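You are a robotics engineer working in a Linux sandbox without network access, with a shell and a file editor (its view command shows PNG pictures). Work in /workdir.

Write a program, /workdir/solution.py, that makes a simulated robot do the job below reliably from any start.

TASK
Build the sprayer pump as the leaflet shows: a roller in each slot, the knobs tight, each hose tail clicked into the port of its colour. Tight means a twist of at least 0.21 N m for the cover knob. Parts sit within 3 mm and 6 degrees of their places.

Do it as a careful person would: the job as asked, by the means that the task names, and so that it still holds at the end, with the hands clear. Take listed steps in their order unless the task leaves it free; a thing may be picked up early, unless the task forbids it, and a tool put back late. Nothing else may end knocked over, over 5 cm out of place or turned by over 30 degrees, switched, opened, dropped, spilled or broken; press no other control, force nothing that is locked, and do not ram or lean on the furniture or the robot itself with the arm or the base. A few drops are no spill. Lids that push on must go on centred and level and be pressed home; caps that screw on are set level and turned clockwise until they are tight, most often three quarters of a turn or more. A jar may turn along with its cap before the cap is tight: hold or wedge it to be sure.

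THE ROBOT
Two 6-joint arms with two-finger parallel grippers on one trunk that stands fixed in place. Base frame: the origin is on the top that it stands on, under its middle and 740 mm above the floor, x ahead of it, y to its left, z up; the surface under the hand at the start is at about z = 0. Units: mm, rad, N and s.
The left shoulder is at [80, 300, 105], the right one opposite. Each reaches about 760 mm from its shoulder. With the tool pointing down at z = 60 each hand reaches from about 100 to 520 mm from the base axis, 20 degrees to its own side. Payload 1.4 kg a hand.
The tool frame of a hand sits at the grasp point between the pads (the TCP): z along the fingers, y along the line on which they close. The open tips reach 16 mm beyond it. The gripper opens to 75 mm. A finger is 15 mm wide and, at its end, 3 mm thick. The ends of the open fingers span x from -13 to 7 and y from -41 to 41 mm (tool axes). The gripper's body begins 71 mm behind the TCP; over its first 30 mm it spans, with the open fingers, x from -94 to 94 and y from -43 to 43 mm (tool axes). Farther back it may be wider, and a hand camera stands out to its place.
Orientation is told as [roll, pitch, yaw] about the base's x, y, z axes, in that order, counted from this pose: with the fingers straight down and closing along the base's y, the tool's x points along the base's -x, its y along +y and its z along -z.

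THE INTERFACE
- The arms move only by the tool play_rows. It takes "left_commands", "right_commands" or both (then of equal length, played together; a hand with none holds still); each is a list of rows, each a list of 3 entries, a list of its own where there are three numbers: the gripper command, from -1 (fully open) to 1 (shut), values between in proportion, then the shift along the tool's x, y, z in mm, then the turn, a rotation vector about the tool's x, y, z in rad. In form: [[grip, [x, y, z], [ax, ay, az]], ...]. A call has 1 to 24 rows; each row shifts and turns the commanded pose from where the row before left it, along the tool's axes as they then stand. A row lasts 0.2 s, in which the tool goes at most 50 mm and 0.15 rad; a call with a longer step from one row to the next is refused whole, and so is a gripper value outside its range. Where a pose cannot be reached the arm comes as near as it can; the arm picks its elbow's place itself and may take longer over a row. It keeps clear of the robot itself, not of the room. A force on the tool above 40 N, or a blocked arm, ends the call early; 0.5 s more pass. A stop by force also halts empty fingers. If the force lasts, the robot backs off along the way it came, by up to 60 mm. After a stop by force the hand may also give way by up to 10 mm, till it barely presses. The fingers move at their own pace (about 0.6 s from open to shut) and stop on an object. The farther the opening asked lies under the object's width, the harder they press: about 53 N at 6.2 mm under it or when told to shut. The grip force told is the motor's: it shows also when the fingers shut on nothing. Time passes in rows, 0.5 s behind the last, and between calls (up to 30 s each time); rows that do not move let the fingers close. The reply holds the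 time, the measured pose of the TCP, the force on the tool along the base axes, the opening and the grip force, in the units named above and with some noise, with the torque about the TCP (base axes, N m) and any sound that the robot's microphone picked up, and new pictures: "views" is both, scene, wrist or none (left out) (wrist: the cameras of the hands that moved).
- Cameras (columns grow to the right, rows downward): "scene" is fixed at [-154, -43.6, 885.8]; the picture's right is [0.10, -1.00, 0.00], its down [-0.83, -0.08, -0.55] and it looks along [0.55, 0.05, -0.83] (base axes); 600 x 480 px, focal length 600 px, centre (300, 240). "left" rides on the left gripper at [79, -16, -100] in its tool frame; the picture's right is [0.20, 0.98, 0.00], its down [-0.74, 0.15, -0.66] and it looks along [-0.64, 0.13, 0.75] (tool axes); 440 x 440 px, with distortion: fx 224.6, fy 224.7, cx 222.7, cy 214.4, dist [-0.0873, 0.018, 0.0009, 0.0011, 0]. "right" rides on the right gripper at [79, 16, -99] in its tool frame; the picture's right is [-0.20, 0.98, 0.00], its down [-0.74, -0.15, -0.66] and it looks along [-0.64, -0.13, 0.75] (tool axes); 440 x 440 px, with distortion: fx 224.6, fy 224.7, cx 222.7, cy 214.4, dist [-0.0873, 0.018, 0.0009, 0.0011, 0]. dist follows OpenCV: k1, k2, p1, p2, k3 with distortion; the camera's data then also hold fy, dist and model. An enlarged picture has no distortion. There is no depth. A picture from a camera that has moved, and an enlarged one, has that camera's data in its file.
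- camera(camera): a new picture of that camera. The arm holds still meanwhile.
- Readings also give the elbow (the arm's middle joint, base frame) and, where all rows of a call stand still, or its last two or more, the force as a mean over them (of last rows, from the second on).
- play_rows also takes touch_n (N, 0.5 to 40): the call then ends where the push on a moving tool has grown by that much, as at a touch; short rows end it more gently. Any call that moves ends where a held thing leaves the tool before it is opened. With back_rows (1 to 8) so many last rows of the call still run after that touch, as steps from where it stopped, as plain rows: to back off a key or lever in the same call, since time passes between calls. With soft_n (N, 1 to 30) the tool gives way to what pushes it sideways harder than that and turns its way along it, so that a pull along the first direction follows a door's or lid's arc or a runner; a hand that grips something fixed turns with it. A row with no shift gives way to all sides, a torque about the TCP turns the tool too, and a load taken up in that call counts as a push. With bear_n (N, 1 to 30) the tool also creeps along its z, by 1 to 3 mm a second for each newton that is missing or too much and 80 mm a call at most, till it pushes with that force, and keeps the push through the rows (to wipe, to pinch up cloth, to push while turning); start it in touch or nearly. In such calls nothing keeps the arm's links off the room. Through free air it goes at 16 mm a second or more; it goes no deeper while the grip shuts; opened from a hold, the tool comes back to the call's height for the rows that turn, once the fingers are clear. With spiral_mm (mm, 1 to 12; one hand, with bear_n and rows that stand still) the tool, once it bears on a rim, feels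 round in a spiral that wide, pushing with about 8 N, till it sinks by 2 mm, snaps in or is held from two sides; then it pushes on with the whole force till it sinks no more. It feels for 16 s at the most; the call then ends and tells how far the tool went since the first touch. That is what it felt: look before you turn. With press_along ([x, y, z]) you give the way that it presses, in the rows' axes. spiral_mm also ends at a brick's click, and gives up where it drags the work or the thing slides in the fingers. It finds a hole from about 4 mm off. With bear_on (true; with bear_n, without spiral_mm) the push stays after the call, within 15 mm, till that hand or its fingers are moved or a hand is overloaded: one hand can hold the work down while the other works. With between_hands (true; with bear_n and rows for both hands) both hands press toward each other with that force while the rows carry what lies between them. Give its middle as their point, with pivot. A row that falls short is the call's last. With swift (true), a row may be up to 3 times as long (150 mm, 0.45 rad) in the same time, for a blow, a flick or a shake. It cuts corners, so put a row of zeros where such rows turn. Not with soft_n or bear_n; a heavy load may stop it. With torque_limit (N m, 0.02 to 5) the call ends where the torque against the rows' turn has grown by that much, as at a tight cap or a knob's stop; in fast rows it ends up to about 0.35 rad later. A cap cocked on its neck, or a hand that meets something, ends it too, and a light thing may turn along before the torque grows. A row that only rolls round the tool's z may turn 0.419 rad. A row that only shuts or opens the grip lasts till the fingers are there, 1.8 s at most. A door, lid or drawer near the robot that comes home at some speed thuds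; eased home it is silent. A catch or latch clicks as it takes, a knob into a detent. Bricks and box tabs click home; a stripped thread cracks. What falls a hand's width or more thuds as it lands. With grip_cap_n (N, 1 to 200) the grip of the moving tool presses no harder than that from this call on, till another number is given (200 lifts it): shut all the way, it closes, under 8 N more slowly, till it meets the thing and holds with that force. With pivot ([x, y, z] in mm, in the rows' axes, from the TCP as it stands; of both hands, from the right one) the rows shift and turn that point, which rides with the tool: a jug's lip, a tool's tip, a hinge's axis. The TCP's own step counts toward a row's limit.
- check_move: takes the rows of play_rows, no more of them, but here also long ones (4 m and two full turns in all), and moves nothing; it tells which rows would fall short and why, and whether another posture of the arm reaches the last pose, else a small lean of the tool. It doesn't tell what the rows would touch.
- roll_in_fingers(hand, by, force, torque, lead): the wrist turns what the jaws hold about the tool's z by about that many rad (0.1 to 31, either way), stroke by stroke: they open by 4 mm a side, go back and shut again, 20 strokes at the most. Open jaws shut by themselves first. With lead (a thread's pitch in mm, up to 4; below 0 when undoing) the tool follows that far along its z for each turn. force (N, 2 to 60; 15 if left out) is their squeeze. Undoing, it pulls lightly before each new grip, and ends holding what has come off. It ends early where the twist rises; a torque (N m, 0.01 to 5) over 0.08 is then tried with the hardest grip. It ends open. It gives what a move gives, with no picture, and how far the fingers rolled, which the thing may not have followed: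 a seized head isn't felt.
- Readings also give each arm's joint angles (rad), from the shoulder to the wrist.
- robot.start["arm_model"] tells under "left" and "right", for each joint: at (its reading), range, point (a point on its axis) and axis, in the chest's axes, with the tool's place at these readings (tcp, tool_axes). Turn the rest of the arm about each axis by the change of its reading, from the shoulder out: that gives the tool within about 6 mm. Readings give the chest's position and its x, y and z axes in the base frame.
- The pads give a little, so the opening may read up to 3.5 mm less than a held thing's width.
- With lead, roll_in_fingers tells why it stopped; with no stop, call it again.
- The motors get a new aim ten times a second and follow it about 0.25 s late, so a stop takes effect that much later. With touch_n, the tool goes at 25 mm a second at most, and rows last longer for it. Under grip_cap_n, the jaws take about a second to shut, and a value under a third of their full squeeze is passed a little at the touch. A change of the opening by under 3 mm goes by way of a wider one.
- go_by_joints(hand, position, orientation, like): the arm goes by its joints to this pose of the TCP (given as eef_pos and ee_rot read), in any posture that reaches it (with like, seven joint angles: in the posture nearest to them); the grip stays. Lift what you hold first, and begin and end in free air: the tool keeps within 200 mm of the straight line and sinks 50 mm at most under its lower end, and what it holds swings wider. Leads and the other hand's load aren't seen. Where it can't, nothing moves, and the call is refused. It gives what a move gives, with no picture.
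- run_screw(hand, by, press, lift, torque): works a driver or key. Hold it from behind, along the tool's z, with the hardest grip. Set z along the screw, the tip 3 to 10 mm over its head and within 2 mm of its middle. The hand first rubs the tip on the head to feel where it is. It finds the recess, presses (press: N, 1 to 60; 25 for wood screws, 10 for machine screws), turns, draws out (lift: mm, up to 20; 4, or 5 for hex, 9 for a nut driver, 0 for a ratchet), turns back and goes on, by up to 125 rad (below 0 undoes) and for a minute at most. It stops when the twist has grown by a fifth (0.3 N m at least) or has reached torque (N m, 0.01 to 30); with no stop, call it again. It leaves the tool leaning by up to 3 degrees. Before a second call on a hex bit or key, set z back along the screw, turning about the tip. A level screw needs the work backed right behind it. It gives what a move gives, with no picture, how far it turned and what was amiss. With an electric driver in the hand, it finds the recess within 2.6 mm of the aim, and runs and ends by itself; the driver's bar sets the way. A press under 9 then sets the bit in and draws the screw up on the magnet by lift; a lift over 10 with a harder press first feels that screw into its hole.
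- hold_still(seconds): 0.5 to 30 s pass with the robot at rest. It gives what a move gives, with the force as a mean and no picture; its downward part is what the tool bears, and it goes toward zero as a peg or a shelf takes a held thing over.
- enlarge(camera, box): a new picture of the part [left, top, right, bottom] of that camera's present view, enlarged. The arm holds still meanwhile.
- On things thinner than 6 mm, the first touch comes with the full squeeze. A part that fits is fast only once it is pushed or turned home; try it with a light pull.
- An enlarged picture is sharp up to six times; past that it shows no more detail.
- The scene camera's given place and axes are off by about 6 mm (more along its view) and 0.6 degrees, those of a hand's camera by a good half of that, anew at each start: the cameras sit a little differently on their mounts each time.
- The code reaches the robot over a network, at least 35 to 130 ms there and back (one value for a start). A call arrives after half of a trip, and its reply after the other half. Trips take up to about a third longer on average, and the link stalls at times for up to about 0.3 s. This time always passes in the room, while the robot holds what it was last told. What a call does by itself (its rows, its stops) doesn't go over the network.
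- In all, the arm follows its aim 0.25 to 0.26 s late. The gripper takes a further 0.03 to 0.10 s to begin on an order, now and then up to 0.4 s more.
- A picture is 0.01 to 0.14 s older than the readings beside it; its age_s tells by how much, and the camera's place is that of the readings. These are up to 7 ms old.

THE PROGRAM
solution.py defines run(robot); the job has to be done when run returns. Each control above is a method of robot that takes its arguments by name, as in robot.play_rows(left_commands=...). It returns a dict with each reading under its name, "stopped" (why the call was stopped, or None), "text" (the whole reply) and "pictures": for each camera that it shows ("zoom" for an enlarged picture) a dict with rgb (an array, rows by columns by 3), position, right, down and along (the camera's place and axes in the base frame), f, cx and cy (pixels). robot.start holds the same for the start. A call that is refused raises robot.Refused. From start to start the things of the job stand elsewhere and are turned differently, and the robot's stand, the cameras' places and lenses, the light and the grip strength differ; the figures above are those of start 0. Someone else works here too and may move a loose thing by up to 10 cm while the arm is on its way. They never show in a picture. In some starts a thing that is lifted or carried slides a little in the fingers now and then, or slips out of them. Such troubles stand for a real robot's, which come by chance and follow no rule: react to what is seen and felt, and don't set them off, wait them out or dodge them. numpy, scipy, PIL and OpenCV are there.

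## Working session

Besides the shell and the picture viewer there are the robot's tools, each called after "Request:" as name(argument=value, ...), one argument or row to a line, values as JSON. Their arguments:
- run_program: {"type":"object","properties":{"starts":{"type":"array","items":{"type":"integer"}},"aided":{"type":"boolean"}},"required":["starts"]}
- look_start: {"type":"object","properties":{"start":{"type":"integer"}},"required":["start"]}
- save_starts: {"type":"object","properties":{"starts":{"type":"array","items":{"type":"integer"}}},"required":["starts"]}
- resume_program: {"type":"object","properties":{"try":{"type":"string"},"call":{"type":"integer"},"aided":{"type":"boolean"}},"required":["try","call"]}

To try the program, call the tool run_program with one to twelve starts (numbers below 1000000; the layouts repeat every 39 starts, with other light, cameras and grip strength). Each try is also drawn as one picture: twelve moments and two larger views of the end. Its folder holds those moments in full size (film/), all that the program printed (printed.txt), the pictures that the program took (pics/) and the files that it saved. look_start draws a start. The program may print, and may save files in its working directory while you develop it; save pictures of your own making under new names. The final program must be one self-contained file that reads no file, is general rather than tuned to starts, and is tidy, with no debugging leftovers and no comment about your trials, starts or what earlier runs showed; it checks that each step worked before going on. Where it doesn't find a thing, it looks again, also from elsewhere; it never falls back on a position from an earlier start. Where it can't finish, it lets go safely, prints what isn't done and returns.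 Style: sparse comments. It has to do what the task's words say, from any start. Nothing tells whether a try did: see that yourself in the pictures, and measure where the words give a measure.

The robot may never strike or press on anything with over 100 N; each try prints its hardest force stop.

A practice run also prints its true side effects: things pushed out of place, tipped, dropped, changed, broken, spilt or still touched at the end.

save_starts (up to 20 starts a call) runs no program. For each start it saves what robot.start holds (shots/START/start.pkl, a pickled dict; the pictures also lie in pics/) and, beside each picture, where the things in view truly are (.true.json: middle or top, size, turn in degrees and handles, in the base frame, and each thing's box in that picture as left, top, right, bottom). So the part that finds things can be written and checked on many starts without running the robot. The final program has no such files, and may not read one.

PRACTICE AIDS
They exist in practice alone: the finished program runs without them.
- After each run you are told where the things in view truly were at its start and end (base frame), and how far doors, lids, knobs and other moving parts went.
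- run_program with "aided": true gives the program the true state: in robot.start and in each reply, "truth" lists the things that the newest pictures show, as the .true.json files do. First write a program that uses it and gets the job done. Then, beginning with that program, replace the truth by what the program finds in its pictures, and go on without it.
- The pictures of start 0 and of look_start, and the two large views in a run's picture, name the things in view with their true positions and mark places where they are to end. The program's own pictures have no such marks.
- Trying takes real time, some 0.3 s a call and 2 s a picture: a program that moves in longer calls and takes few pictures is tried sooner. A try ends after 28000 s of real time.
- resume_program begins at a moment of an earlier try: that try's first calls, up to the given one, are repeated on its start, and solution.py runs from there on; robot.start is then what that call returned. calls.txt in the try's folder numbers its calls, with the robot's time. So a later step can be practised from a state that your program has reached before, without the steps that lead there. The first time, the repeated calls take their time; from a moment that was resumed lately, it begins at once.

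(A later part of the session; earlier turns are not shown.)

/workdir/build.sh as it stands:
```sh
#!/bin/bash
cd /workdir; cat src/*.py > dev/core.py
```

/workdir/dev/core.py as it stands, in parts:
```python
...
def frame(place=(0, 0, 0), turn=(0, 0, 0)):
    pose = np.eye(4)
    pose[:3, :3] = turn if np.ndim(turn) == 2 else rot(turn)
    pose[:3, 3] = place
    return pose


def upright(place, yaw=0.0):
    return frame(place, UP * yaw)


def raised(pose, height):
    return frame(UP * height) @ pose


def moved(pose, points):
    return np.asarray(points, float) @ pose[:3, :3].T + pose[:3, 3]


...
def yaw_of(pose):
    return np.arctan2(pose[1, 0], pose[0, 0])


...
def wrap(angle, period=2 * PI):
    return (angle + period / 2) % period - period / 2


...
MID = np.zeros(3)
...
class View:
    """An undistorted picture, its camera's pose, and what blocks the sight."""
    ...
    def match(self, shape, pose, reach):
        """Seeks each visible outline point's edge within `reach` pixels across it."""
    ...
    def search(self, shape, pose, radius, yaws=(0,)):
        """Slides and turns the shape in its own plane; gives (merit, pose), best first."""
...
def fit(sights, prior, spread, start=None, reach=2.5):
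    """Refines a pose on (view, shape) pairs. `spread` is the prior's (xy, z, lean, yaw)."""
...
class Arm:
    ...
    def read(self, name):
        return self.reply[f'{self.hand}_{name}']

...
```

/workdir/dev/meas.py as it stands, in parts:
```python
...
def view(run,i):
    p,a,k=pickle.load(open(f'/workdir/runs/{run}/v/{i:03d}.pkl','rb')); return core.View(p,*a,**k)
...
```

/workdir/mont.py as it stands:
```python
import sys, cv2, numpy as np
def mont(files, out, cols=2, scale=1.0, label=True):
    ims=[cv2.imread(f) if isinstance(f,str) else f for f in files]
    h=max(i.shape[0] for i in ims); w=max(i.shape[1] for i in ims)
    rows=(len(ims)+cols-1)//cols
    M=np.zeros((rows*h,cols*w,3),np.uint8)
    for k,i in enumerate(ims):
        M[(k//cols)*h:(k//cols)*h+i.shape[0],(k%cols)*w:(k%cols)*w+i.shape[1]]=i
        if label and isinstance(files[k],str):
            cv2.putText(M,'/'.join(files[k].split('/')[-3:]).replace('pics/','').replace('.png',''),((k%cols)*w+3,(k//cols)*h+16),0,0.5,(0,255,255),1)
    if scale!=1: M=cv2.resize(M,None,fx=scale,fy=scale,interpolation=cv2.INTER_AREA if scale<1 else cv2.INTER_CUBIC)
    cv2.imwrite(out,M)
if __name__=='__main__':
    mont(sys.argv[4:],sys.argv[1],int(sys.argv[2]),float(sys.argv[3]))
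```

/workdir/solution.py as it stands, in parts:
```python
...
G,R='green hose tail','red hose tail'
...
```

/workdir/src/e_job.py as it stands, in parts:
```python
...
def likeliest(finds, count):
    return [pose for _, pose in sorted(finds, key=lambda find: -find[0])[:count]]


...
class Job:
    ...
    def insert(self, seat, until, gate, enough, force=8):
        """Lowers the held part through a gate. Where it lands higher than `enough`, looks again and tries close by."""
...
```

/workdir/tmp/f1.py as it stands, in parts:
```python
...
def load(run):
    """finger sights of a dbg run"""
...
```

```bash
cd /workdir && python3 mont.py tmp/m.png 3 1 runs/048_start22/v/{098,099,102,106,110,122}.jpg; f=runs/048_start56/dbg.txt; grep -n -B12 -A3 "FAIL pick" $f | cut -c1-200 | head -40; grep -A14 INJECT runs/048_start53/dbg.txt | cut -c1-200 | head -36
```

```text
699-  RET lower 5.260664112997546
700-  RET insert 
701- 446  522.1 n3  foot  -0.3  -4.1  81.4 lag   0.2   0.6  -1.3 |  -0.3  -0.2  -0.2 F  -0.1   0.7   0.3 Tz 0.02 s0 -1.0 w 40.3 0.1  
702- 447  523.3 n3  tip   -1.4  -1.0 111.0 lag  -1.0   1.5   0.9 |   0.9   0.1   0.2 F   1.5  -8.6  -4.4 Tz -0.05 s0 -1.0 w 40.3 0.1  
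703-  SEATV bearing v114 merit 0.94 off [0. 0. 0.]
704-  fit v114 seated_bearing (-0.75 -4.59 96.76 yaw -7.6 lean -0.08 0.12) d [-0.11 -0.08 -0.04 | -0.02 -0.01 -0.00] share 0.88 n 56
705-  SEAT bearing [-0.12 -0.06 -0.04]
706-  SEATT bearing est seat (-0.63 -4.53 96.80 yaw -7.6 lean -0.08 0.10) true [-0.7 -5.4 86. ] -12.0 0 [76.0, 96.0]
707-STEP knob 1 call 448 t 523 05:24:02
708-PLAN knob (149.64 -77.60 38.00 yaw 0.3 lean 0.00 0.00) -> (0.00 55.00 100.30 yaw 90.0 lean 0.00 0.00) tilt 0.30 angle 2.23 cpu 6.0
709- 449  533.0 n15 tip  146.3 -78.5  76.6 lag  -3.1  -0.8  -1.3 |  -0.4   0.6   0.9 F   2.0   6.3   2.3 Tz 0.10 s0 1.0 w 53.2 0.1  
710-  LOC knob share 0.00 n 0 share 0.00 n 0 share 0.00 n 0
711:FAIL pick Failure('it is no longer where it was')
712-FAIL fit_knob Failure('it is no longer where it was')
713-RECOVER
714-   T rotor [ 0.  -4.7 70. ] yaw 0.0 tilt 0 [24.0, 116.0]
INJECT ('green hose tail', 'unlatch', 5)
 945 1348.4 n3  foot -88.3   1.7  40.9 lag  -0.2   0.5  -3.3 |  -0.2  -0.1  -0.0 F   6.0 -11.1  -9.2 Tz -0.07 s0 -1.0 w 14.5 54.1  
 946 1350.6 n3  foot -87.9   1.7  40.6 lag   0.1   0.5  -3.6 |  -0.2  -0.2  -0.1 F  -0.6   0.6   0.1 Tz -0.02 s0 -0.2 w 34.0 0.1  
 947 1352.4 n6  tip  -89.9   2.9 108.6 lag  -1.7   0.9  -0.7 |   0.4   0.2   0.2 F   3.1  -9.7  -5.1 Tz 0.06 s0 -1.0 w 34.0 0.2  
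  SEATV tail v192 merit 0.83 off [1.38 0.46 0.  ]
  fit v192 seated_tail (-86.82 0.57 98.56 yaw -0.0 lean -0.14 -0.16) d [-0.06 -0.13 -0.01 | 0.04 -0.00 0.05] share 0.89 n 40
  SEAT green hose tail [ 1.32  0.32 -0.  ]
  SEATT green hose tail est seat (-88.14 0.24 98.57 yaw -0.1 lean -0.14 -0.12) true [-86.3  -0.5  69. ] 0.0 0 [40.0, 98.0]
  RET fit_tail None
STEP red hose tail call 948 t 1352 05:54:46
PLAN red hose tail (69.68 -108.93 72.00 yaw 60.2 lean 0.00 0.00) -> (86.00 0.00 98.20 yaw 60.0 lean 0.00 0.00) tilt 0.12 swing -0.02 -0.02 room 9.3 cpu 1.4
 949 1357.4 n14 tip   68.9 -110.2 112.4 lag  -0.8  -1.0   0.4 |  -0.8  -0.0  -0.0 F  -0.8   7.0   1.4 Tz -0.02 s0 1.0 w 38.4 0.1  
  fit v193 tail (68.82 -108.55 72.35 yaw 60.2 lean 0.17 -0.04) d [-0.43 -0.26 0.35 | 0.17 0.05 -0.06] share 0.97 n 72
  fit v193 tail (68.82 -108.55 72.34 yaw 60.1 lean 0.18 -0.04) d [-0.45 -0.22 0.34 | 0.18 0.04 -5.82] share 0.97 n 72
  LOC tail share 0.97 n 72
--
INJECT ('red hose tail', 'unlatch', 13)
 988 1390.1 n6  foot  86.1   1.9  51.9 lag  -0.1   1.0  -0.5 |  -0.2  -0.1   0.1 F   1.2  -1.3  -3.9 Tz 0.02 s0 -0.2 w 14.7 53.7  heard: pop 
 989 1392.3 n3  foot  86.3   1.8  51.7 lag   0.1   0.9  -0.7 |  -0.2  -0.1  -0.0 F  -1.3  -0.0   0.2 Tz -0.01 s0 -0.2 w 33.7 0.0  
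 990 1394.3 n7  tip   87.7   4.9 121.8 lag   1.2   2.3   1.6 |   0.8  -0.0  -0.1 F  -1.4 -10.2  -4.4 Tz 0.05 s0 -1.0 w 33.7 0.0  
FAIL fit_tail Failure('it is not in its place')
RECOVER
   T rotor [-0.7 -5.4 70. ] yaw 0.0 tilt 0 [24.0, 116.0]
   T roller [-12.   14.4  50. ] yaw -4.0 tilt 0 [34.0, 65.0]
   T roller [12.  15.8 50. ] yaw -43.0 tilt 0 [34.0, 65.0]
   T roller [22.6 -6.2 50. ] yaw 257.0 tilt 0 [34.0, 65.0]
   T roller [-24.7  -5.4  50. ] yaw 34.0 tilt 0 [34.0, 65.0]
   T roller [-12.7 -27.4  50. ] yaw 73.0 tilt 0 [34.0, 65.0]
   T roller [ 10.6 -26.7  50. ] yaw 216.0 tilt 0 [34.0, 65.0]
   T pump cover [ 0.  8. 79.] yaw 0.0 tilt 0 [66.0, 91.0]
   T bearing [-0.7 -5.4 86. ] yaw -15.0 tilt 0 [76.0, 96.0]
```

View /workdir/tmp/m.png

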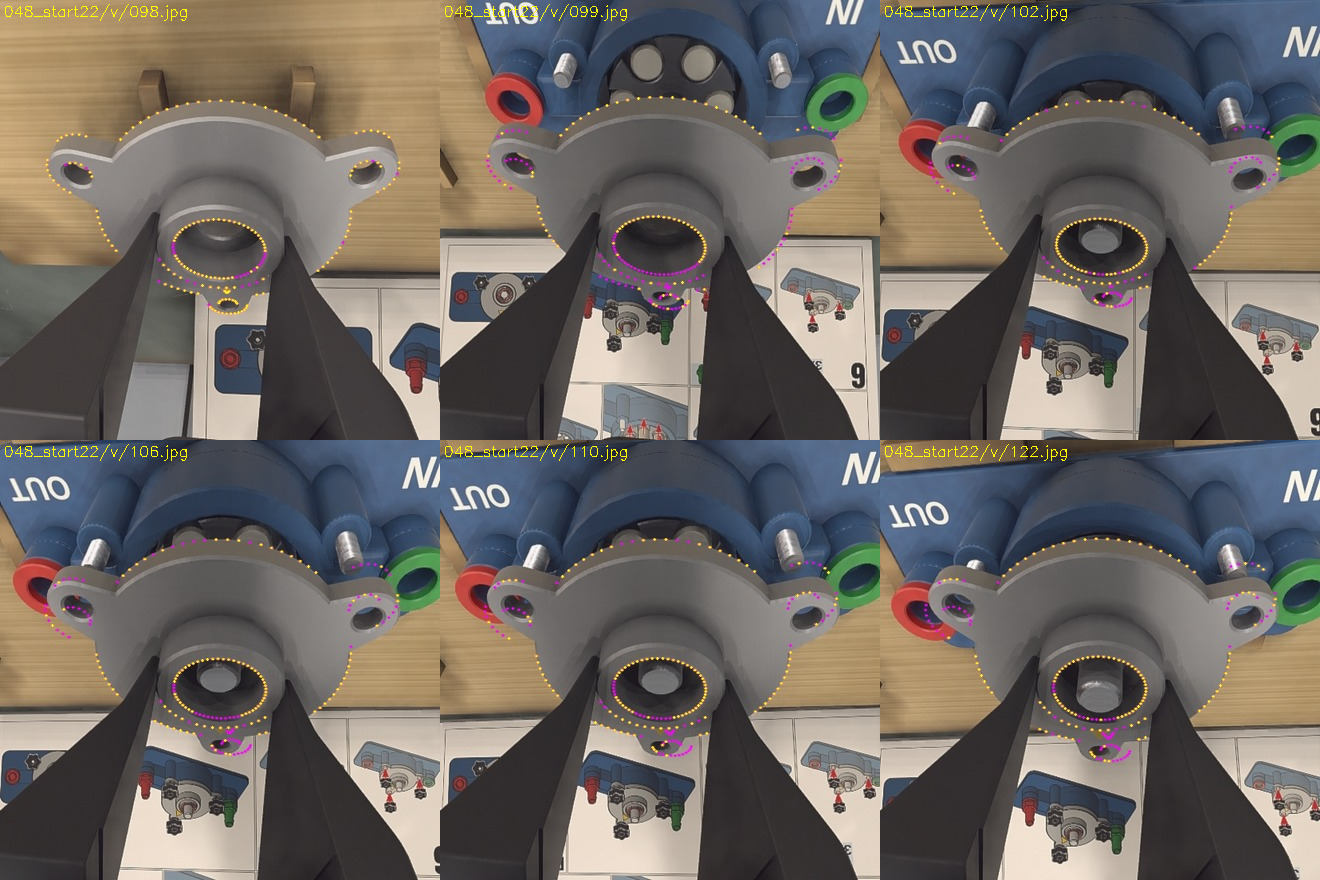

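```bash
cd /workdir && cat > tmp/h1.py <<'EOF'
import sys,glob,pickle,re,os,time; sys.path.insert(0,'/workdir/dev')
import numpy as np, core; from core import *
np.set_printoptions(suppress=True,precision=2,linewidth=200)
SH={'rotor':ROTOR,'whole_roller':ROLLER,'cover':COVER,'bearing':BEARING,'knob':KNOB}
def holds(run):
    L=open(run+'/dbg.txt').read().split('\n'); step=''; out=[]
    for i,l in enumerate(L):
        if l.startswith('STEP'): step=l
        if l.startswith('  hold (tool'):
            j=i-1; v=re.match(r'  fit v(\d+)',L[j])
            if not v: continue
            while L[j-1].startswith('  fit v%s '%v[1]): j-=1
            m=re.match(r'  fit v(\d+) (\w+) \((\S+) (\S+) (\S+) yaw (\S+) lean (\S+) (\S+)\).*share (\S+) n',L[j])
            x=[float(a) for a in m.groups()[2:]]
            part=SH.get(m[2]) or TAILS['green' if 'green' in step else 'red']
            pose=frame(x[:3],rot(np.radians([-x[5],x[4],0]))@rot(UP*np.radians(x[3])))
            out.append((run,int(m[1]),part,pose,x[6]))
    return out
def view_of(run,n):
    pic,a,k=pickle.load(open('%s/v/%03d.pkl'%(run,n),'rb')); v=View(pic,*a,**k); v.raw=pic['rgb']
    H=np.array(a[1][4]); ex=(H[4]-H[0]); ex/=norm(ex); ey=H[2]-H[0]; ey/=norm(ey); R=np.stack([ex,ey,np.cross(ex,ey)],1)
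    return v,frame(H[0]-R@np.array([-90,-60,-52.]),R)
if __name__=='__main__':
    A=[h for r in sorted(glob.glob('runs/04[48]_*')) for h in holds(r)]
    for p in PARTS:
        s=np.array([h[4] for h in A if h[2] is p]); print(p.name,len(s),np.percentile(s,[0,1,5,25,50,75]))
    for h in A:
        if h[4]<.6: print(h[0],h[1],h[2].name,h[4])
EOF
python3 tmp/h1.py; grep -A16 "^RECOVER" runs/048_start56/dbg.txt | grep "knob" | head -3
```

```text
rotor 97 [0.41 0.43 0.77 0.82 0.95 0.97]
roller 436 [0.59 0.75 0.84 0.91 0.95 0.97]
cover 111 [0.23 0.27 0.57 0.85 0.89 0.91]
bearing 96 [0.92 0.93 0.93 0.95 0.96 0.98]
knob 216 [0.8  0.84 0.88 0.92 0.95 0.98]
green hose tail 82 [0.51 0.53 0.59 0.68 0.76 0.86]
red hose tail 84 [0.67 0.69 0.7  0.79 0.95 0.98]
runs/044_start39 195 green hose tail 0.57
runs/044_start41 104 cover 0.23
runs/044_start45 186 green hose tail 0.59
runs/044_start46 200 green hose tail 0.53
runs/048_start22 99 cover 0.45
runs/048_start22 100 cover 0.5
runs/048_start22 102 cover 0.47
runs/048_start22 116 cover 0.59
runs/048_start22 118 cover 0.56
runs/048_start51 30 rotor 0.41
runs/048_start51 97 cover 0.25
runs/048_start51 192 green hose tail 0.58
runs/048_start52 86 roller 0.59
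runs/048_start52 195 green hose tail 0.51
runs/048_start57 30 rotor 0.43
   T cover knob [170.4  -6.9  26. ] yaw 3.0 tilt 0 [14.0, 38.0]
   T cover knob [211.4 -80.4  26. ] yaw 0.0 tilt 0 [14.0, 38.0]
   T cover knob [273.7 -80.4  26. ] yaw 0.0 tilt 0 [14.0, 38.0]
```

```bash
cd /workdir && for x in "044_start41 104" "048_start51 30" "048_start51 97" "048_start57 30" "048_start52 86" "048_start52 195"; do set -- $x; echo == $x; grep -A9 "fit v$2 " runs/$1/dbg.txt | grep -v "^ *[0-9]* *[0-9.]* n[0-9]" | head -12 | cut -c1-170; done; python3 mont.py tmp/m.png 3 1 runs/044_start41/v/104.jpg runs/048_start51/v/{030,097}.jpg runs/048_start57/v/030.jpg runs/048_start52/v/{086,195}.jpg
```

```text
== 044_start41 104
  fit v104 cover (205.00 49.61 76.41 yaw -0.2 lean -1.05 -2.49) d [-0.45 0.27 -0.86 | 1.46 -0.60 -0.50] share 0.23 n 47
  fit v104 cover (206.85 51.16 79.88 yaw 0.2 lean -0.74 -1.91) d [-0.35 -1.71 2.57 | 0.88 -0.29 -0.10] share 0.85 n 166
  fit v104 cover (207.05 52.53 76.83 yaw 1.2 lean 0.35 6.21) d [-0.37 0.67 -0.35 | 1.04 -1.38 0.91] share 0.43 n 81
  fit v104 cover (209.93 52.34 71.30 yaw 0.8 lean 4.61 15.91) d [0.38 -0.48 0.28 | -0.54 0.77 1.41] share 0.36 n 62
  fit v104 cover (207.23 52.02 77.82 yaw -0.8 lean -3.25 -7.67) d [-0.64 -0.04 0.28 | -1.64 -0.63 -0.89] share 0.28 n 56
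  hold (tool frame) top [-2.49 -0.1   4.42] foot [ 3.37  0.02 28.72] vs plan [0.01 -0.35 0.84 | 0.26 0.22 -0.07] depth 11.8 True
  HOLDT est-true [-0.23 -0.19  1.83] tilt est 2.1 true 2
  RET pick None
  fit v105 cover (-0.74 -3.26 161.05 yaw 1.4 lean 0.22 0.23) d [0.06 -0.27 0.08 | -0.07 -0.08 -0.10] share 0.90 n 176
  hold (tool frame) top [-2.47 -0.14  4.41] foot [ 3.38 -0.01 28.71] vs plan [0.04 -0.38 0.85 | 0.28 0.23 -0.10] depth 11.8 True
  HOLDT est-true [-0.41  0.07  0.49] tilt est 0.3 true 1
== 048_start51 30
  fit v30 rotor (0.62 -7.51 195.63 yaw -1.4 lean -0.92 1.96) d [0.28 -0.74 1.92 | -0.57 -0.42 -0.72] share 0.41 n 47
  fit v30 rotor (0.24 -6.11 190.61 yaw -0.9 lean -1.77 4.75) d [-2.10 5.60 -3.06 | -3.35 -1.31 -0.30] share 0.96 n 117
  fit v30 rotor (-4.50 2.01 184.78 yaw -0.4 lean -7.85 15.33) d [-0.98 -1.51 0.09 | 1.78 -1.02 -1.06] share 0.38 n 53
  fit v30 rotor (0.17 -5.95 190.53 yaw -0.9 lean -1.80 4.85) d [3.58 -6.42 3.08 | 4.48 1.97 -0.26] share 0.96 n 117
  fit v30 rotor (-5.17 -4.05 173.62 yaw 2.3 lean -6.77 18.89) d [-0.44 2.13 -0.84 | -1.95 -0.03 2.03] share 0.30 n 44
  hold (tool frame) top [-12.75   0.07  -8.54] foot [29.62  0.18 73.13] vs plan [-0.69 1.48 -2.40 | -3.12 -1.23 -0.25] depth 27.6 True
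  HOLDT est-true [-0.47  1.18  2.79] tilt est 5.1 true 5
  fit v31 rotor (0.83 -5.15 161.89 yaw -0.3 lean -0.19 0.25) d [-0.32 0.20 -0.16 | -0.03 -0.08 -0.12] share 0.97 n 118
  hold (tool frame) top [-12.77   0.16  -8.51] foot [29.67  0.13 73.12] vs plan [-0.78 1.47 -2.41 | -3.13 -1.33 -0.35] depth 27.6 True
  HOLDT est-true [-0.43  0.8   1.89] tilt est 0.3 true 1
== 048_start51 97
  fit v97 cover (207.25 47.17 74.78 yaw 0.9 lean 0.15 -1.75) d [-0.09 -0.76 0.23 | 0.66 0.58 0.87] share 0.25 n 50
  fit v97 cover (207.68 50.78 73.67 yaw -1.5 lean -1.93 7.09) d [0.34 1.10 -0.86 | 0.41 -1.47 -1.63] share 0.43 n 81
  fit v97 cover (206.85 54.11 67.45 yaw -0.3 lean -0.96 16.59) d [0.44 -0.23 -0.19 | -0.73 -0.51 -0.38] share 0.28 n 47
  fit v97 cover (207.76 49.25 77.13 yaw -0.1 lean -0.69 -1.65) d [0.45 -3.12 2.54 | 0.55 -0.25 -0.09] share 0.87 n 167
  fit v97 cover (208.42 49.97 74.49 yaw 0.9 lean -0.36 -9.52) d [0.19 0.29 -0.22 | -0.12 0.04 0.86] share 0.33 n 66
  hold (tool frame) top [-2.64  0.03  3.52] foot [ 3.21  0.09 27.82] vs plan [-0.03 -0.40 1.75 | 0.21 0.16 -0.30] depth 12.8 True
  HOLDT est-true [ 1.45 -0.04  1.02] tilt est 1.8 true 1
  RET pick None
  fit v98 cover (-0.67 -4.56 160.72 yaw 1.2 lean 0.26 0.02) d [-0.15 0.29 -0.22 | -0.01 0.00 0.00] share 0.93 n 180
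  hold (tool frame) top [-2.63  0.02  3.53] foot [ 3.22  0.1  27.83] vs plan [-0.02 -0.41 1.74 | 0.22 0.17 -0.33] depth 12.7 True
  HOLDT est-true [-0.31  0.24  1.21] tilt est 0.3 true 0
== 048_start57 30
  fit v30 rotor (0.10 -5.64 162.49 yaw 1.5 lean -0.30 -0.02) d [-0.08 -0.41 -0.44 | 0.37 -0.16 1.74] share 0.43 n 57
  fit v30 rotor (0.19 -5.31 156.64 yaw 1.7 lean -0.18 0.23) d [0.00 -0.08 -0.29 | 0.12 -0.03 1.91] share 0.97 n 137
  fit v30 rotor (0.26 -5.43 156.68 yaw 1.7 lean -0.13 0.15) d [-2.85 8.38 -0.53 | -8.14 -2.04 1.91] share 0.97 n 137
  fit v30 rotor (0.16 -5.23 156.62 yaw 1.7 lean -0.20 0.30) d [0.97 -5.79 -0.58 | 8.40 2.00 1.89] share 0.97 n 137
  fit v30 rotor (1.37 -8.27 157.98 yaw 1.5 lean 0.82 -2.49) d [-2.47 6.71 -4.75 | -5.49 -1.13 1.67] share 0.59 n 82
  hold (tool frame) top [-7.87  0.07 -6.2 ] foot [29.86 -0.02 77.71] vs plan [0.41 -1.83 -6.52 | -0.13 -0.09 2.10] depth 23.5 True
  HOLDT est-true [-0.37  1.36  1.64] tilt est 0.3 true 0
  fit v31 pump (-0.15 0.72 0.50 yaw 0.0 lean 0.07 -0.27) d [-0.15 0.72 0.50 | 0.27 0.07 0.02] share 0.78 n 160
  ERR rotor ahead 0.30 aside -0.49 z 1.17
  RET fetch 
== 048_start52 86
  fit v86 whole_roller (-268.73 -32.78 64.88 yaw -0.0 lean -0.98 0.40) d [0.24 -0.47 1.56 | 0.24 -0.50 0.00] share 0.59 n 26
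  hold (tool frame) top [-2.78  0.26  8.61] foot [ 4.58  0.06 38.72] vs plan [-0.78 0.59 -1.16 | 0.23 -0.29 -0.25] depth 7.8 True
  HOLDT est-true [ 0.24 -1.28 -9.62] tilt est 1.1 true 2
  RET pick None
  fit v87 whole_roller (-11.22 18.39 168.16 yaw -7.9 lean 0.83 -6.81) d [-0.62 0.69 1.25 | 0.20 0.43 0.00] share 0.60 n 25
  hold (tool frame) top [-3.6   0.22  7.83] foot [ 3.55  0.16 38.  ] vs plan [-1.12 1.10 -0.21 | 0.39 0.17 -0.27] depth 8.8 True
  HOLDT est-true [-0.84  1.63 -0.23] tilt est 6.9 true 7
== 048_start52 195
  fit v195 whole_tail (-87.68 1.47 130.80 yaw 60.5 lean 0.02 0.11) d [0.97 0.70 0.21 | 0.40 -0.56 0.22] share 0.51 n 28
  fit v195 whole_tail (-89.86 5.85 127.09 yaw 60.8 lean -1.54 3.31) d [2.59 3.65 -3.45 | -2.53 1.45 0.59] share 0.61 n 35
  fit v195 whole_tail (-90.74 7.68 125.58 yaw 59.6 lean -2.07 4.48) d [-3.29 -2.90 2.28 | 2.52 -3.85 -0.59] share 0.52 n 30
  fit v195 whole_tail (-84.47 -4.40 99.57 yaw 63.9 lean 1.71 1.44) d [1.40 0.25 -1.11 | 1.25 1.39 3.61] share 0.25 n 19
  fit v195 whole_tail (-83.86 -8.04 99.10 yaw 59.8 lean 2.89 -7.83) d [0.84 0.19 -0.83 | 0.77 0.02 -0.15] share 0.22 n 18
  hold (tool frame) top [ -7.52   0.18 -10.66] foot [ 6.25  0.29 45.68] vs plan [0.56 0.81 0.69 | 0.09 0.06 0.41] depth 27.7 True
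  HOLDT est-true [-0.01  1.91  0.8 ] tilt est 0.1 true 1
  fit v196 closed_pump (-1.23 0.19 0.21 yaw -0.5 lean -0.39 -0.28) d [0.75 -0.32 0.24 | 0.15 -0.44 -0.28] share 0.88 n 122
  ERR tail ahead 0.18 aside -1.42 z 1.17
  RET fetch 
```

View /workdir/tmp/m.png

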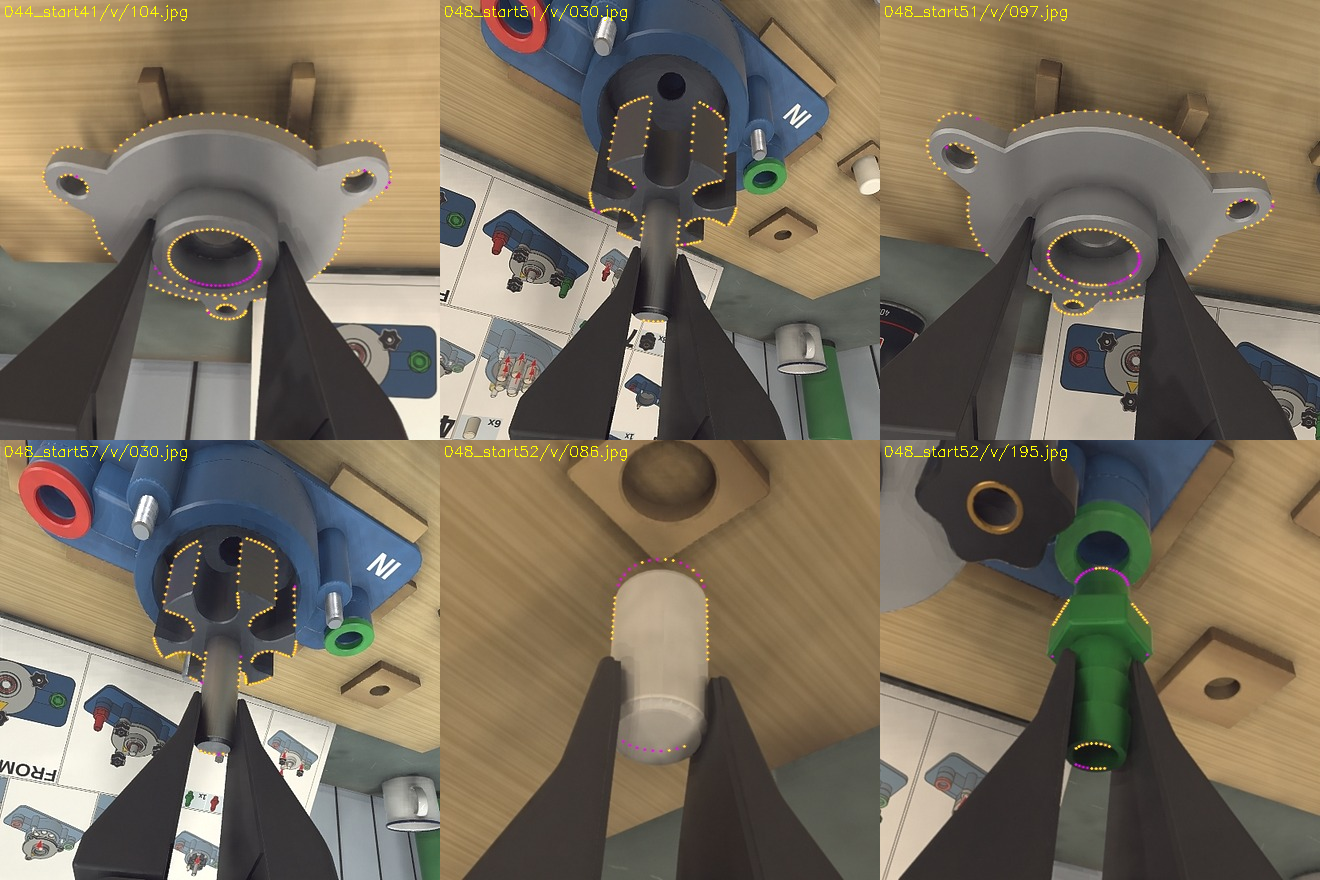

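```bash
cd /workdir && cat > tmp/h2.py <<'EOF'
import sys; sys.path.insert(0,'/workdir/tmp')
from h1 import *
def old(view,tool,part,pose):
    shape=part.shapes.held; pinch=tool@frame((TIP-4)*UP)
    found = fit([(view, shape)], pose, (1.5, 1.5, .02, .05))
    if found.share < .55:
        leaning = [pinch @ frame(MID, (0, lean, 0)) @ inv(pinch) @ pose for lean in (0, -.15, .15, -.3, .3)]
        finds = [find for p in leaning for drop in range(0, part.depth + 4, 6) for find in view.search(shape, raised(p, -drop), 7)]
        fits = [fit([(view, shape)], p, (4, 4, .08, .1)) for p in likeliest(finds,4)]
        found = max([found] + [o for o in fits if o.share > max(.65, found.share + .2)], key=lambda o: o.count)
    return found
def new(view,tool,part,pose):
    shape=part.shapes.held; pinch=tool@frame((TIP-4)*UP)
    found = fit([(view, shape)], pose, (1.5, 1.5, .02, .05))
    if found.share < .75:
        yaws = np.arange(-2, 3) * .11 if part.period else (0,)
        leaning = [pinch @ frame(MID, (0, lean, 0)) @ inv(pinch) @ pose for lean in (0, -.1, .1, -.25, .25)]
        finds = [find for p in leaning for drop in range(-4, min(part.depth,16) + 1, 4) for find in view.search(shape, raised(p, -drop), 7, yaws)]
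        fits = [fit([(view, shape)], p, (4, 4, .08, .1)) for p in likeliest(finds,8)]
        found = max([found] + [o for o in fits if o.share > max(.65, found.share + .15)], key=lambda o: o.count)
    return found
def err(part,a,b):
    L=-min(x[1] for x in part.bulk); e=norm(moved(a,-L*UP)-moved(b,-L*UP))
    y=abs(wrap(yaw_of(inv(a)@b),part.period))*57.3 if part.period else 0
    return e,y
if __name__=='__main__':
    A=[h for r in sorted(glob.glob('runs/04[48]_*')) for h in holds(r)]
    mode=sys.argv[1]; rng=np.random.default_rng(1)
    if mode=='low':
        for run,n,part,pose,sh in A:
            if sh<.75:
                v,tool=view_of(run,n); t=time.process_time(); a,b=old(v,tool,part,pose),new(v,tool,part,pose); e=err(part,a.pose,b.pose)
                if e[0]>.3 or e[1]>.5: print(run[5:],n,part.name,'%.2f -> %.2f'%(a.share,b.share),'n %d %d'%(a.count,b.count),'diff %.1f mm %.1f deg'%e,'t %.1f'%(time.process_time()-t),flush=True)
    else:
        for part in PARTS:
            H=[h for h in A if h[2] is part and h[4]>(.65 if 'green' in part.name else .8)]; R=[]
            for i in rng.choice(len(H),int(sys.argv[2])):
                run,n,_,pose,sh=H[i]; v,tool=view_of(run,n); true=fit([(v,part.shapes.held)],pose,(1.5,1.5,.02,.05)).pose
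                pinch=tool@frame((TIP-4)*UP); slide=pinch@frame((rng.normal(0,1.5),0,rng.uniform(-2,7)),(rng.normal(0,.01),rng.normal(0,.06),0))@inv(pinch)
                prior=inv(slide)@true@upright(MID,rng.normal(0,.08))
                r=[]
                for f in (old,new):
                    g=f(v,tool,part,prior); e=err(part,g.pose,true); r.append('lost' if g.share<=.5 else 'ok' if e[0]<1.5 and e[1]<2 else 'off')
                    if f is new and r[-1]!='ok': print('   ',run[5:],n,r[-1],'%.2f'%g.share,'%.1f mm %.1f deg'%e)
                R.append(r)
            print(part.name,[{k:sum(r[j]==k for r in R) for k in('ok','off','lost')} for j in(0,1)],flush=True)
EOF
(timeout 570 python3 tmp/h2.py low > tmp/low.txt &) ; timeout 570 python3 tmp/h2.py syn 24; cat tmp/low.txt
```

```text
rotor [{'ok': 23, 'off': 1, 'lost': 0}, {'ok': 24, 'off': 0, 'lost': 0}]
    044_start50 88 off 0.85 2.3 mm 0.0 deg
roller [{'ok': 16, 'off': 8, 'lost': 0}, {'ok': 23, 'off': 1, 'lost': 0}]
cover [{'ok': 14, 'off': 8, 'lost': 2}, {'ok': 24, 'off': 0, 'lost': 0}]
bearing [{'ok': 24, 'off': 0, 'lost': 0}, {'ok': 24, 'off': 0, 'lost': 0}]
    044_start40 156 off 0.78 3.3 mm 0.2 deg
knob [{'ok': 22, 'off': 2, 'lost': 0}, {'ok': 23, 'off': 1, 'lost': 0}]
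    044_start49 183 off 0.82 2.2 mm 3.3 deg
    044_start47 193 off 0.75 0.3 mm 6.5 deg
    048_start24 185 off 0.61 2.9 mm 2.6 deg
    044_start50 187 off 0.74 0.3 mm 3.6 deg
    048_start54 191 off 0.66 2.4 mm 2.4 deg
green hose tail [{'ok': 15, 'off': 9, 'lost': 0}, {'ok': 19, 'off': 5, 'lost': 0}]
    044_start41 203 off 0.75 2.1 mm 0.2 deg
red hose tail [{'ok': 19, 'off': 5, 'lost': 0}, {'ok': 23, 'off': 1, 'lost': 0}]
048_start22 100 cover 0.50 -> 0.90 n 98 175 diff 1.9 mm 4.9 deg t 2.7
048_start22 102 cover 0.66 -> 0.94 n 129 183 diff 0.4 mm 5.6 deg t 2.1
048_start22 104 cover 0.64 -> 0.92 n 127 179 diff 0.2 mm 4.9 deg t 2.1
048_start22 106 cover 0.60 -> 0.88 n 118 171 diff 0.3 mm 5.9 deg t 2.1
048_start22 108 cover 0.64 -> 0.89 n 127 174 diff 0.4 mm 5.7 deg t 2.2
048_start22 110 cover 0.61 -> 0.87 n 122 172 diff 0.3 mm 5.9 deg t 2.1
048_start22 112 cover 0.61 -> 0.88 n 123 174 diff 0.3 mm 5.7 deg t 2.1
048_start22 114 cover 0.64 -> 0.89 n 127 176 diff 0.3 mm 5.7 deg t 2.2
048_start22 116 cover 0.59 -> 0.89 n 119 173 diff 0.3 mm 5.8 deg t 2.2
048_start22 118 cover 0.57 -> 0.87 n 112 169 diff 0.3 mm 6.6 deg t 2.2
048_start22 120 cover 0.62 -> 0.88 n 124 173 diff 0.3 mm 5.9 deg t 2.3
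048_start22 122 cover 0.64 -> 0.89 n 127 177 diff 0.3 mm 5.3 deg t 1.3
048_start22 124 cover 0.66 -> 0.91 n 131 181 diff 0.3 mm 5.3 deg t 1.2
048_start52 76 roller 0.71 -> 0.88 n 30 37 diff 3.1 mm 0.0 deg t 0.6
```

```bash
cd /workdir && python3 - <<'EOF'
import sys; sys.path.insert(0,'/workdir/tmp'); from ed import *
sub(J,"""        if found.share < .55:
            leaning = [pinch @ frame(MID, (0, lean, 0)) @ inv(pinch) @ thing.pose for lean in (0, -.15, .15, -.3, .3)]
            finds = [find for pose in leaning for drop in range(0, thing.part.depth + 4, 6)
                     for find in view.search(shape, raised(pose, -drop), 7)]
            fits = [fit([(view, shape)], pose, (4, 4, .08, .1)) for pose in likeliest(finds, 4)]
            found = max([found] + [other for other in fits if other.share > max(.65, found.share + .2)],
""","""        if found.share < .75:
            yaws = np.arange(-2, 3) * .11 if thing.part.period else (0,)
            leaning = [pinch @ frame(MID, (0, lean, 0)) @ inv(pinch) @ thing.pose for lean in (0, -.1, .1, -.25, .25)]
            finds = [find for pose in leaning for drop in range(-4, thing.part.depth + 2, 4)
                     for find in view.search(shape, raised(pose, -drop), 7, yaws)]
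            fits = [fit([(view, shape)], pose, (4, 4, .08, .1)) for pose in likeliest(finds, 8)]
            found = max([found] + [other for other in fits if other.share > max(.65, found.share + .15)],
""")
EOF
./build.sh; for d in runs/0{24,25,26,27,28,29,30,44,45,48}_*; do grep -v "^ck\|The pump is built\|injected" $d/printed.txt 2>/dev/null | sort | uniq -c | sed "s|^|$(basename $d) |" | cut -c1-150; done | head -90
```

```text
025_start0       1 knob 3: it is no longer where it was
025_start1       1 Not done: roller 6, cover, bearing, knob 1, knob 2, knob 3, green hose tail, red hose tail
025_start1       1 Stopped: gave up on the roller 6
025_start1       4 roller 6: there is no way to hold it
025_start2       1 Not done: rotor, roller 1, roller 2, roller 3, roller 4, roller 5, roller 6, cover, bearing, knob 1, knob 2, knob 3, green hose tai
025_start2       1 Stopped: it slipped out of the fingers
025_start2       1 rotor: it would not go in
025_start3       1 Not done: roller 6, cover, bearing, knob 1, knob 2, knob 3, green hose tail, red hose tail
025_start3       1 Stopped: gave up on the roller 6
025_start3       4 roller 6: there is no way to hold it
025_start5       1 Not done: rotor, roller 1, roller 2, roller 3, roller 4, roller 5, roller 6, cover, bearing, knob 1, knob 2, knob 3, green hose tai
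025_start5       1 Stopped: gave up on the rotor
025_start5       3 rotor: it was not found
025_start5       1 rotor: it would not go in
025_start8       3 knob 1: it is no longer where it was
025_start9       1 bearing: it is no longer where it was
026_start1       1 Not done: roller 6, cover, bearing, knob 1, knob 2, knob 3, green hose tail, red hose tail
026_start1       1 Stopped: gave up on the roller 6
026_start1       6 roller 6: there is no way to hold it
026_start13       1 Not done: roller 1, roller 2, roller 3, roller 4, roller 5, roller 6, cover, bearing, knob 1, knob 2, knob 3, green hose tail, red
026_start13       1 Stopped: gave up on the roller 1
026_start13       6 roller 1: there is no way to hold it
026_start15       1 Not done: knob 3, green hose tail, red hose tail
026_start15       1 Stopped: gave up on the knob 3
026_start15       4 knob 3: it was not found
026_start15       2 knob 3: the fingers missed it
026_start16       1 roller 5: it has slid in the fingers
026_start17       1 knob 2: it has slid in the fingers
026_start17       1 knob 2: it is no longer where it was
026_start3       1 Not done: roller 3, roller 4, roller 5, roller 6, cover, bearing, knob 1, knob 2, knob 3, green hose tail, red hose tail
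026_start3       1 Stopped: gave up on the roller 3
026_start3       1 roller 3: it is not in its place
026_start3       5 roller 3: it would not go in
027_start0       1   tour told-aim [-0.32 -1.67 0.80 | 0.27 0.34 -0.06]
027_start0       1   tour told-aim [-0.61 -0.81 1.25 | 0.41 0.11 -0.50]
027_start0       1   tour told-aim [-0.72 0.13 0.56 | 0.13 0.00 0.06]
027_start0       1   tour told-aim [-0.73 -1.23 -1.26 | 0.40 -0.29 0.00]
027_start0       1   tour told-aim [-1.10 3.46 0.03 | 0.02 -0.06 -0.45]
027_start0       1   tour told-aim [-1.38 -1.50 0.50 | 0.05 -0.29 -0.28]
027_start0       1   tour told-aim [-1.90 0.90 1.08 | -0.38 -0.06 -0.39]
027_start0       1   tour told-aim [-2.05 -0.46 2.07 | 0.08 -0.23 0.11]
027_start0       1   tour told-aim [-2.05 1.09 1.05 | 0.08 -0.17 -0.17]
027_start0       1   tour told-aim [-2.94 -0.84 2.06 | 0.09 -0.29 -0.39]
027_start0       1   tour told-aim [0.61 0.90 -0.05 | -0.41 0.06 -0.50]
027_start0       1   tour told-aim [0.94 -0.10 0.90 | -0.35 0.34 -0.28]
027_start0       1   tour told-aim [1.32 0.09 2.17 | 0.14 -0.17 0.11]
027_start0       1   tour told-aim [1.58 -1.58 -2.24 | 0.20 0.23 0.33]
027_start0       1   tour told-aim [2.77 0.20 0.76 | 0.45 0.23 -0.28]
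027_start0       1   tour told-aim [2.79 1.50 0.45 | -0.38 0.29 -0.39]
027_start0       1 gbj dt 0.80 told-aim [-0.80 0.19 0.58 | 0.13 0.00 0.06] None []
027_start0       1 gbj dt 0.80 told-aim [0.09 -0.19 0.08 | 0.06 -0.00 0.00] None []
027_start0       1 gbj dt 0.80 told-aim [0.96 -1.73 0.69 | 0.33 0.63 -0.78] None []
027_start0       1 wrong told-aim [-10.55 6.88 0.83 | -0.02 -0.20 -3.78]
027_start0       1 wrong told-aim [-8.36 6.99 0.30 | -0.02 -0.20 -3.78]
027_start13       1   tour told-aim [-0.19 -0.70 0.05 | -0.35 0.34 -0.28]
027_start13       1   tour told-aim [-0.31 -1.00 -1.47 | 0.06 -0.29 0.22]
027_start13       1   tour told-aim [-0.90 -0.50 1.21 | 0.31 -0.29 0.39]
027_start13       1   tour told-aim [-1.10 0.11 1.15 | 0.43 -0.29 0.39]
027_start13       1   tour told-aim [-1.57 -0.24 0.74 | 0.29 -0.40 0.28]
027_start13       1   tour told-aim [-1.60 -0.58 -0.07 | -0.08 -0.34 -0.39]
027_start13       1   tour told-aim [-1.80 0.34 1.20 | -0.31 -0.06 -0.39]
027_start13       1   tour told-aim [-2.30 0.04 1.00 | 0.37 -0.40 0.39]
027_start13       1   tour told-aim [-2.60 0.57 -0.98 | 0.31 -0.46 0.11]
027_start13       1   tour told-aim [0.64 0.43 -2.01 | 0.23 0.34 -0.00]
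027_start13       1   tour told-aim [0.68 1.59 -0.48 | 0.26 0.11 0.11]
027_start13       1   tour told-aim [1.28 -0.60 0.61 | -0.21 0.34 -0.39]
027_start13       1   tour told-aim [1.40 0.35 -0.75 | 0.20 0.17 0.11]
027_start13       1   tour told-aim [1.43 0.55 0.00 | 0.42 0.46 0.11]
027_start13       1   tour told-aim [1.84 -0.40 1.61 | -0.35 0.63 -0.28]
027_start13       1   tour told-aim [1.96 -0.70 0.45 | -0.29 0.52 -0.50]
027_start13       1 gbj dt 0.70 told-aim [-1.44 -0.30 0.92 | 0.29 -0.40 0.28] None []
027_start13       1 gbj dt 0.80 told-aim [-0.14 -0.19 1.06 | 0.17 0.46 -0.95] None []
027_start13       1 gbj dt 0.80 told-aim [0.66 -0.30 1.28 | 0.01 0.29 0.05] None []
027_start13       1 wrong told-aim [-11.54 6.67 0.04 | -0.11 -0.88 -3.16]
027_start13       1 wrong told-aim [-11.95 6.90 -0.47 | -0.08 -0.88 -3.49]
028_start10       1 Not done: seating of the rollers, cover, bearing, knob 1, knob 2, knob 3, green hose tail, red hose tail
028_start10       1 Stopped: gave up on the seating of the rollers
028_start10       2 roller 3: it is no longer where it was
028_start10       6 seating of the rollers: one is not home in its slot
028_start11       1 bearing: it slipped out of the fingers
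028_start11       1 knob 3: it is no longer where it was
028_start13       1 Not done: roller 2, roller 3, roller 4, roller 5, roller 6, seating of the rollers, cover, bearing, knob 1, knob 2, knob 3, green 
028_start13       1 Stopped: gave up on the roller 2
028_start13       2 roller 2: it has slid in the fingers
028_start13       4 roller 2: it is no longer where it was
028_start15       1 bearing: it slipped out of the fingers
028_start3       1 Not done: seating of the rollers, cover, bearing, knob 1, knob 2, knob 3, green hose tail, red hose tail
028_start3       1 Stopped: gave up on the seating of the rollers
028_start3       6 seating of the rollers: one is not home in its slot
028_start4       1 Not done: seating of the rollers, cover, bearing, knob 1, knob 2, knob 3, green hose tail, red hose tail
```

```bash
cd /workdir && for d in runs/0{28,29,44,45,48}_*; do grep -v "^ck\|The pump is built\|injected\|Not done\|seating" $d/printed.txt 2>/dev/null | sort | uniq -c | sed "s|^|$(basename $d) |" | cut -c1-120; done; for r in 028_start11 028_start15; do grep -B14 "FAIL.*slipped" runs/$r/dbg.txt | cut -c1-170 | head -20; done; grep -n -B1 -A1 "slipped" runs/045_start27/printed.txt
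```

```text
028_start10       2 roller 3: it is no longer where it was
028_start11       1 bearing: it slipped out of the fingers
028_start11       1 knob 3: it is no longer where it was
028_start13       1 Stopped: gave up on the roller 2
028_start13       2 roller 2: it has slid in the fingers
028_start13       4 roller 2: it is no longer where it was
028_start15       1 bearing: it slipped out of the fingers
028_start6       1 red hose tail: it has slid in the fingers
028_start9       1 cover: it slipped out of the fingers
029_start0       1 knob 1: it is not seen on its stud
029_start11       2 bearing: it slipped out of the fingers
029_start11       1 red hose tail: it has slid in the fingers
029_start2       1 knob 1: the hand does not get to its place
029_start4       1 rotor: it is no longer where it was
029_start5       1 rotor: it slipped out of the fingers
029_start6       1 knob 1: it slipped out of the fingers
029_start7       1 knob 2: it is no longer where it was
029_start8       1 green hose tail: it has slid in the fingers
044_start39       1 rotor: it slipped out of the fingers
044_start46       2 bearing: it slipped out of the fingers
044_start47       1 knob 3: it is no longer where it was
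045_start22       1 knob 3: it is no longer where it was
045_start22       1 rotor: it is not seen in the fingers
045_start24       1 Stopped: gave up on the roller 1
045_start24       6 roller 1: the fingers missed it
045_start27       1 bearing: it slipped out of the fingers
045_start30       1 Stopped: gave up on the red hose tail
045_start30       1 red hose tail: it is not in its place
045_start30       5 red hose tail: it was not found
048_start22       1 cover: it would not go in
048_start51       1 green hose tail: it is not in its place
048_start52       1 red hose tail: it is not in its place
048_start53       1 red hose tail: it is not in its place
048_start56       1 knob 1: it is no longer where it was
  LOC bearing share 0.95 n 110
 459  518.9 n3  tip  -58.4 -112.4  42.3 lag   2.9  -3.6   1.9 |  -0.7  -0.4  -0.8 F   0.6  -0.4   2.4 Tz -0.06 s0 -1.0 w 54.3 0.0  
 460  519.6 n1  tip  -61.0 -107.9  40.7 lag   0.4   0.6   0.2 |   0.4  -0.0  -0.4 F   1.1  -1.2   1.9 Tz -0.06 s0 -1.0 w 54.3 0.0  
  fit v111 bearing (-61.53 -108.88 33.38 yaw 3.5 lean 0.03 0.24) d [0.27 -1.04 1.00 | -0.24 0.05 -0.01] share 0.98 n 114
  LOC bearing share 0.98 n 114
 462  520.8 n2  tip  -61.5 -109.1  25.5 lag   0.0  -0.3   1.1 |   0.1  -0.0  -0.1 F   1.0  -0.1   3.0 Tz -0.05 s0 -1.0 w 54.3 0.1  
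  fit v112 bearing (-61.23 -108.45 33.62 yaw 2.8 lean 0.04 0.17) d [-0.09 -0.32 0.24 | -0.17 0.04 -0.70] share 0.97 n 113
  LOC bearing share 0.97 n 113
 464  522.3 n3  tip  -62.3 -107.4  25.1 lag  -0.7   1.3   0.7 |   0.5   0.1  -0.2 F  -0.3   2.6   4.1 Tz -0.09 s0 -1.0 w 30.1 53.6  
 465  523.5 n3  foot -62.8 -103.2  32.5 lag  -1.5   4.9  -3.2 |   0.7   0.2  -0.0 F  -0.2   0.2  -4.8 Tz -0.07 s0 -1.0 w 30.1 54.0  
  fit v113 bearing (-63.60 -104.63 52.47 yaw 2.8 lean 0.30 -0.26) d [-0.88 -1.13 0.01 | -0.45 0.17 -0.00] share 0.96 n 102
  hold (tool frame) top [0.18 0.24 7.29] foot [ 4.03  0.34 26.91] vs plan [0.22 -1.73 -0.46 | -0.83 0.08 -0.53] depth 8.5 True
  HOLDT est-true [-1.43  1.97  0.47] tilt est 0.4 true 0
  RET pick None
FAIL fetch Failure('it slipped out of the fingers')
  LOC bearing share 0.93 n 108
 428  462.9 n3  tip  -60.0 -112.1  41.4 lag   0.9  -3.2   1.2 |  -0.5  -0.6  -0.6 F   1.0  -0.2   3.3 Tz -0.08 s0 -1.0 w 54.2 0.1  
 429  463.6 n1  tip  -61.3 -108.6  39.9 lag  -0.2   0.1  -0.3 |   0.3  -0.2  -0.1 F  -0.3   0.7   2.6 Tz -0.07 s0 1.0 w 54.2 0.1  
  fit v110 bearing (-60.99 -109.32 33.34 yaw 5.2 lean 0.09 -0.02) d [0.48 -0.94 1.09 | 0.02 0.09 0.02] share 0.97 n 113
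  LOC bearing share 0.97 n 113
 431  464.7 n2  tip  -60.5 -109.9  25.8 lag   0.4  -0.6   1.4 |   0.1  -0.3   0.1 F  -0.6  -0.2   2.6 Tz -0.03 s0 1.0 w 54.2 0.0  
  fit v111 bearing (-61.31 -109.19 33.69 yaw 4.8 lean 0.08 -0.06) d [0.03 -0.25 0.34 | 0.07 0.07 -0.41] share 0.95 n 110
  LOC bearing share 0.95 n 110
 433  466.1 n3  tip  -61.7 -108.5  25.0 lag  -0.7   0.8   0.7 |   0.1  -0.1   0.2 F   1.7  -6.0   2.4 Tz -0.02 s0 1.0 w 30.5 56.1  
 434  467.3 n3  foot -63.1 -104.8  33.3 lag  -1.7   4.2  -2.4 |   0.4   0.1   0.1 F   0.5   0.6  -4.7 Tz 0.01 s0 -1.0 w 30.5 56.1  
  fit v112 bearing (-62.93 -105.65 53.32 yaw 4.9 lean 0.09 0.00) d [0.09 -0.73 0.06 | -0.43 -0.01 -0.01] share 0.97 n 103
  hold (tool frame) top [0.07 0.18 7.26] foot [ 3.82  0.25 26.9 ] vs plan [0.25 -1.62 -0.41 | -0.54 0.05 -0.58] depth 8.6 True
  HOLDT est-true [-0.72  0.91  0.32] tilt est 0.1 true 0
  RET pick None
FAIL fetch Failure('it slipped out of the fingers')
1:bearing: it slipped out of the fingers
2-The pump is built.
```

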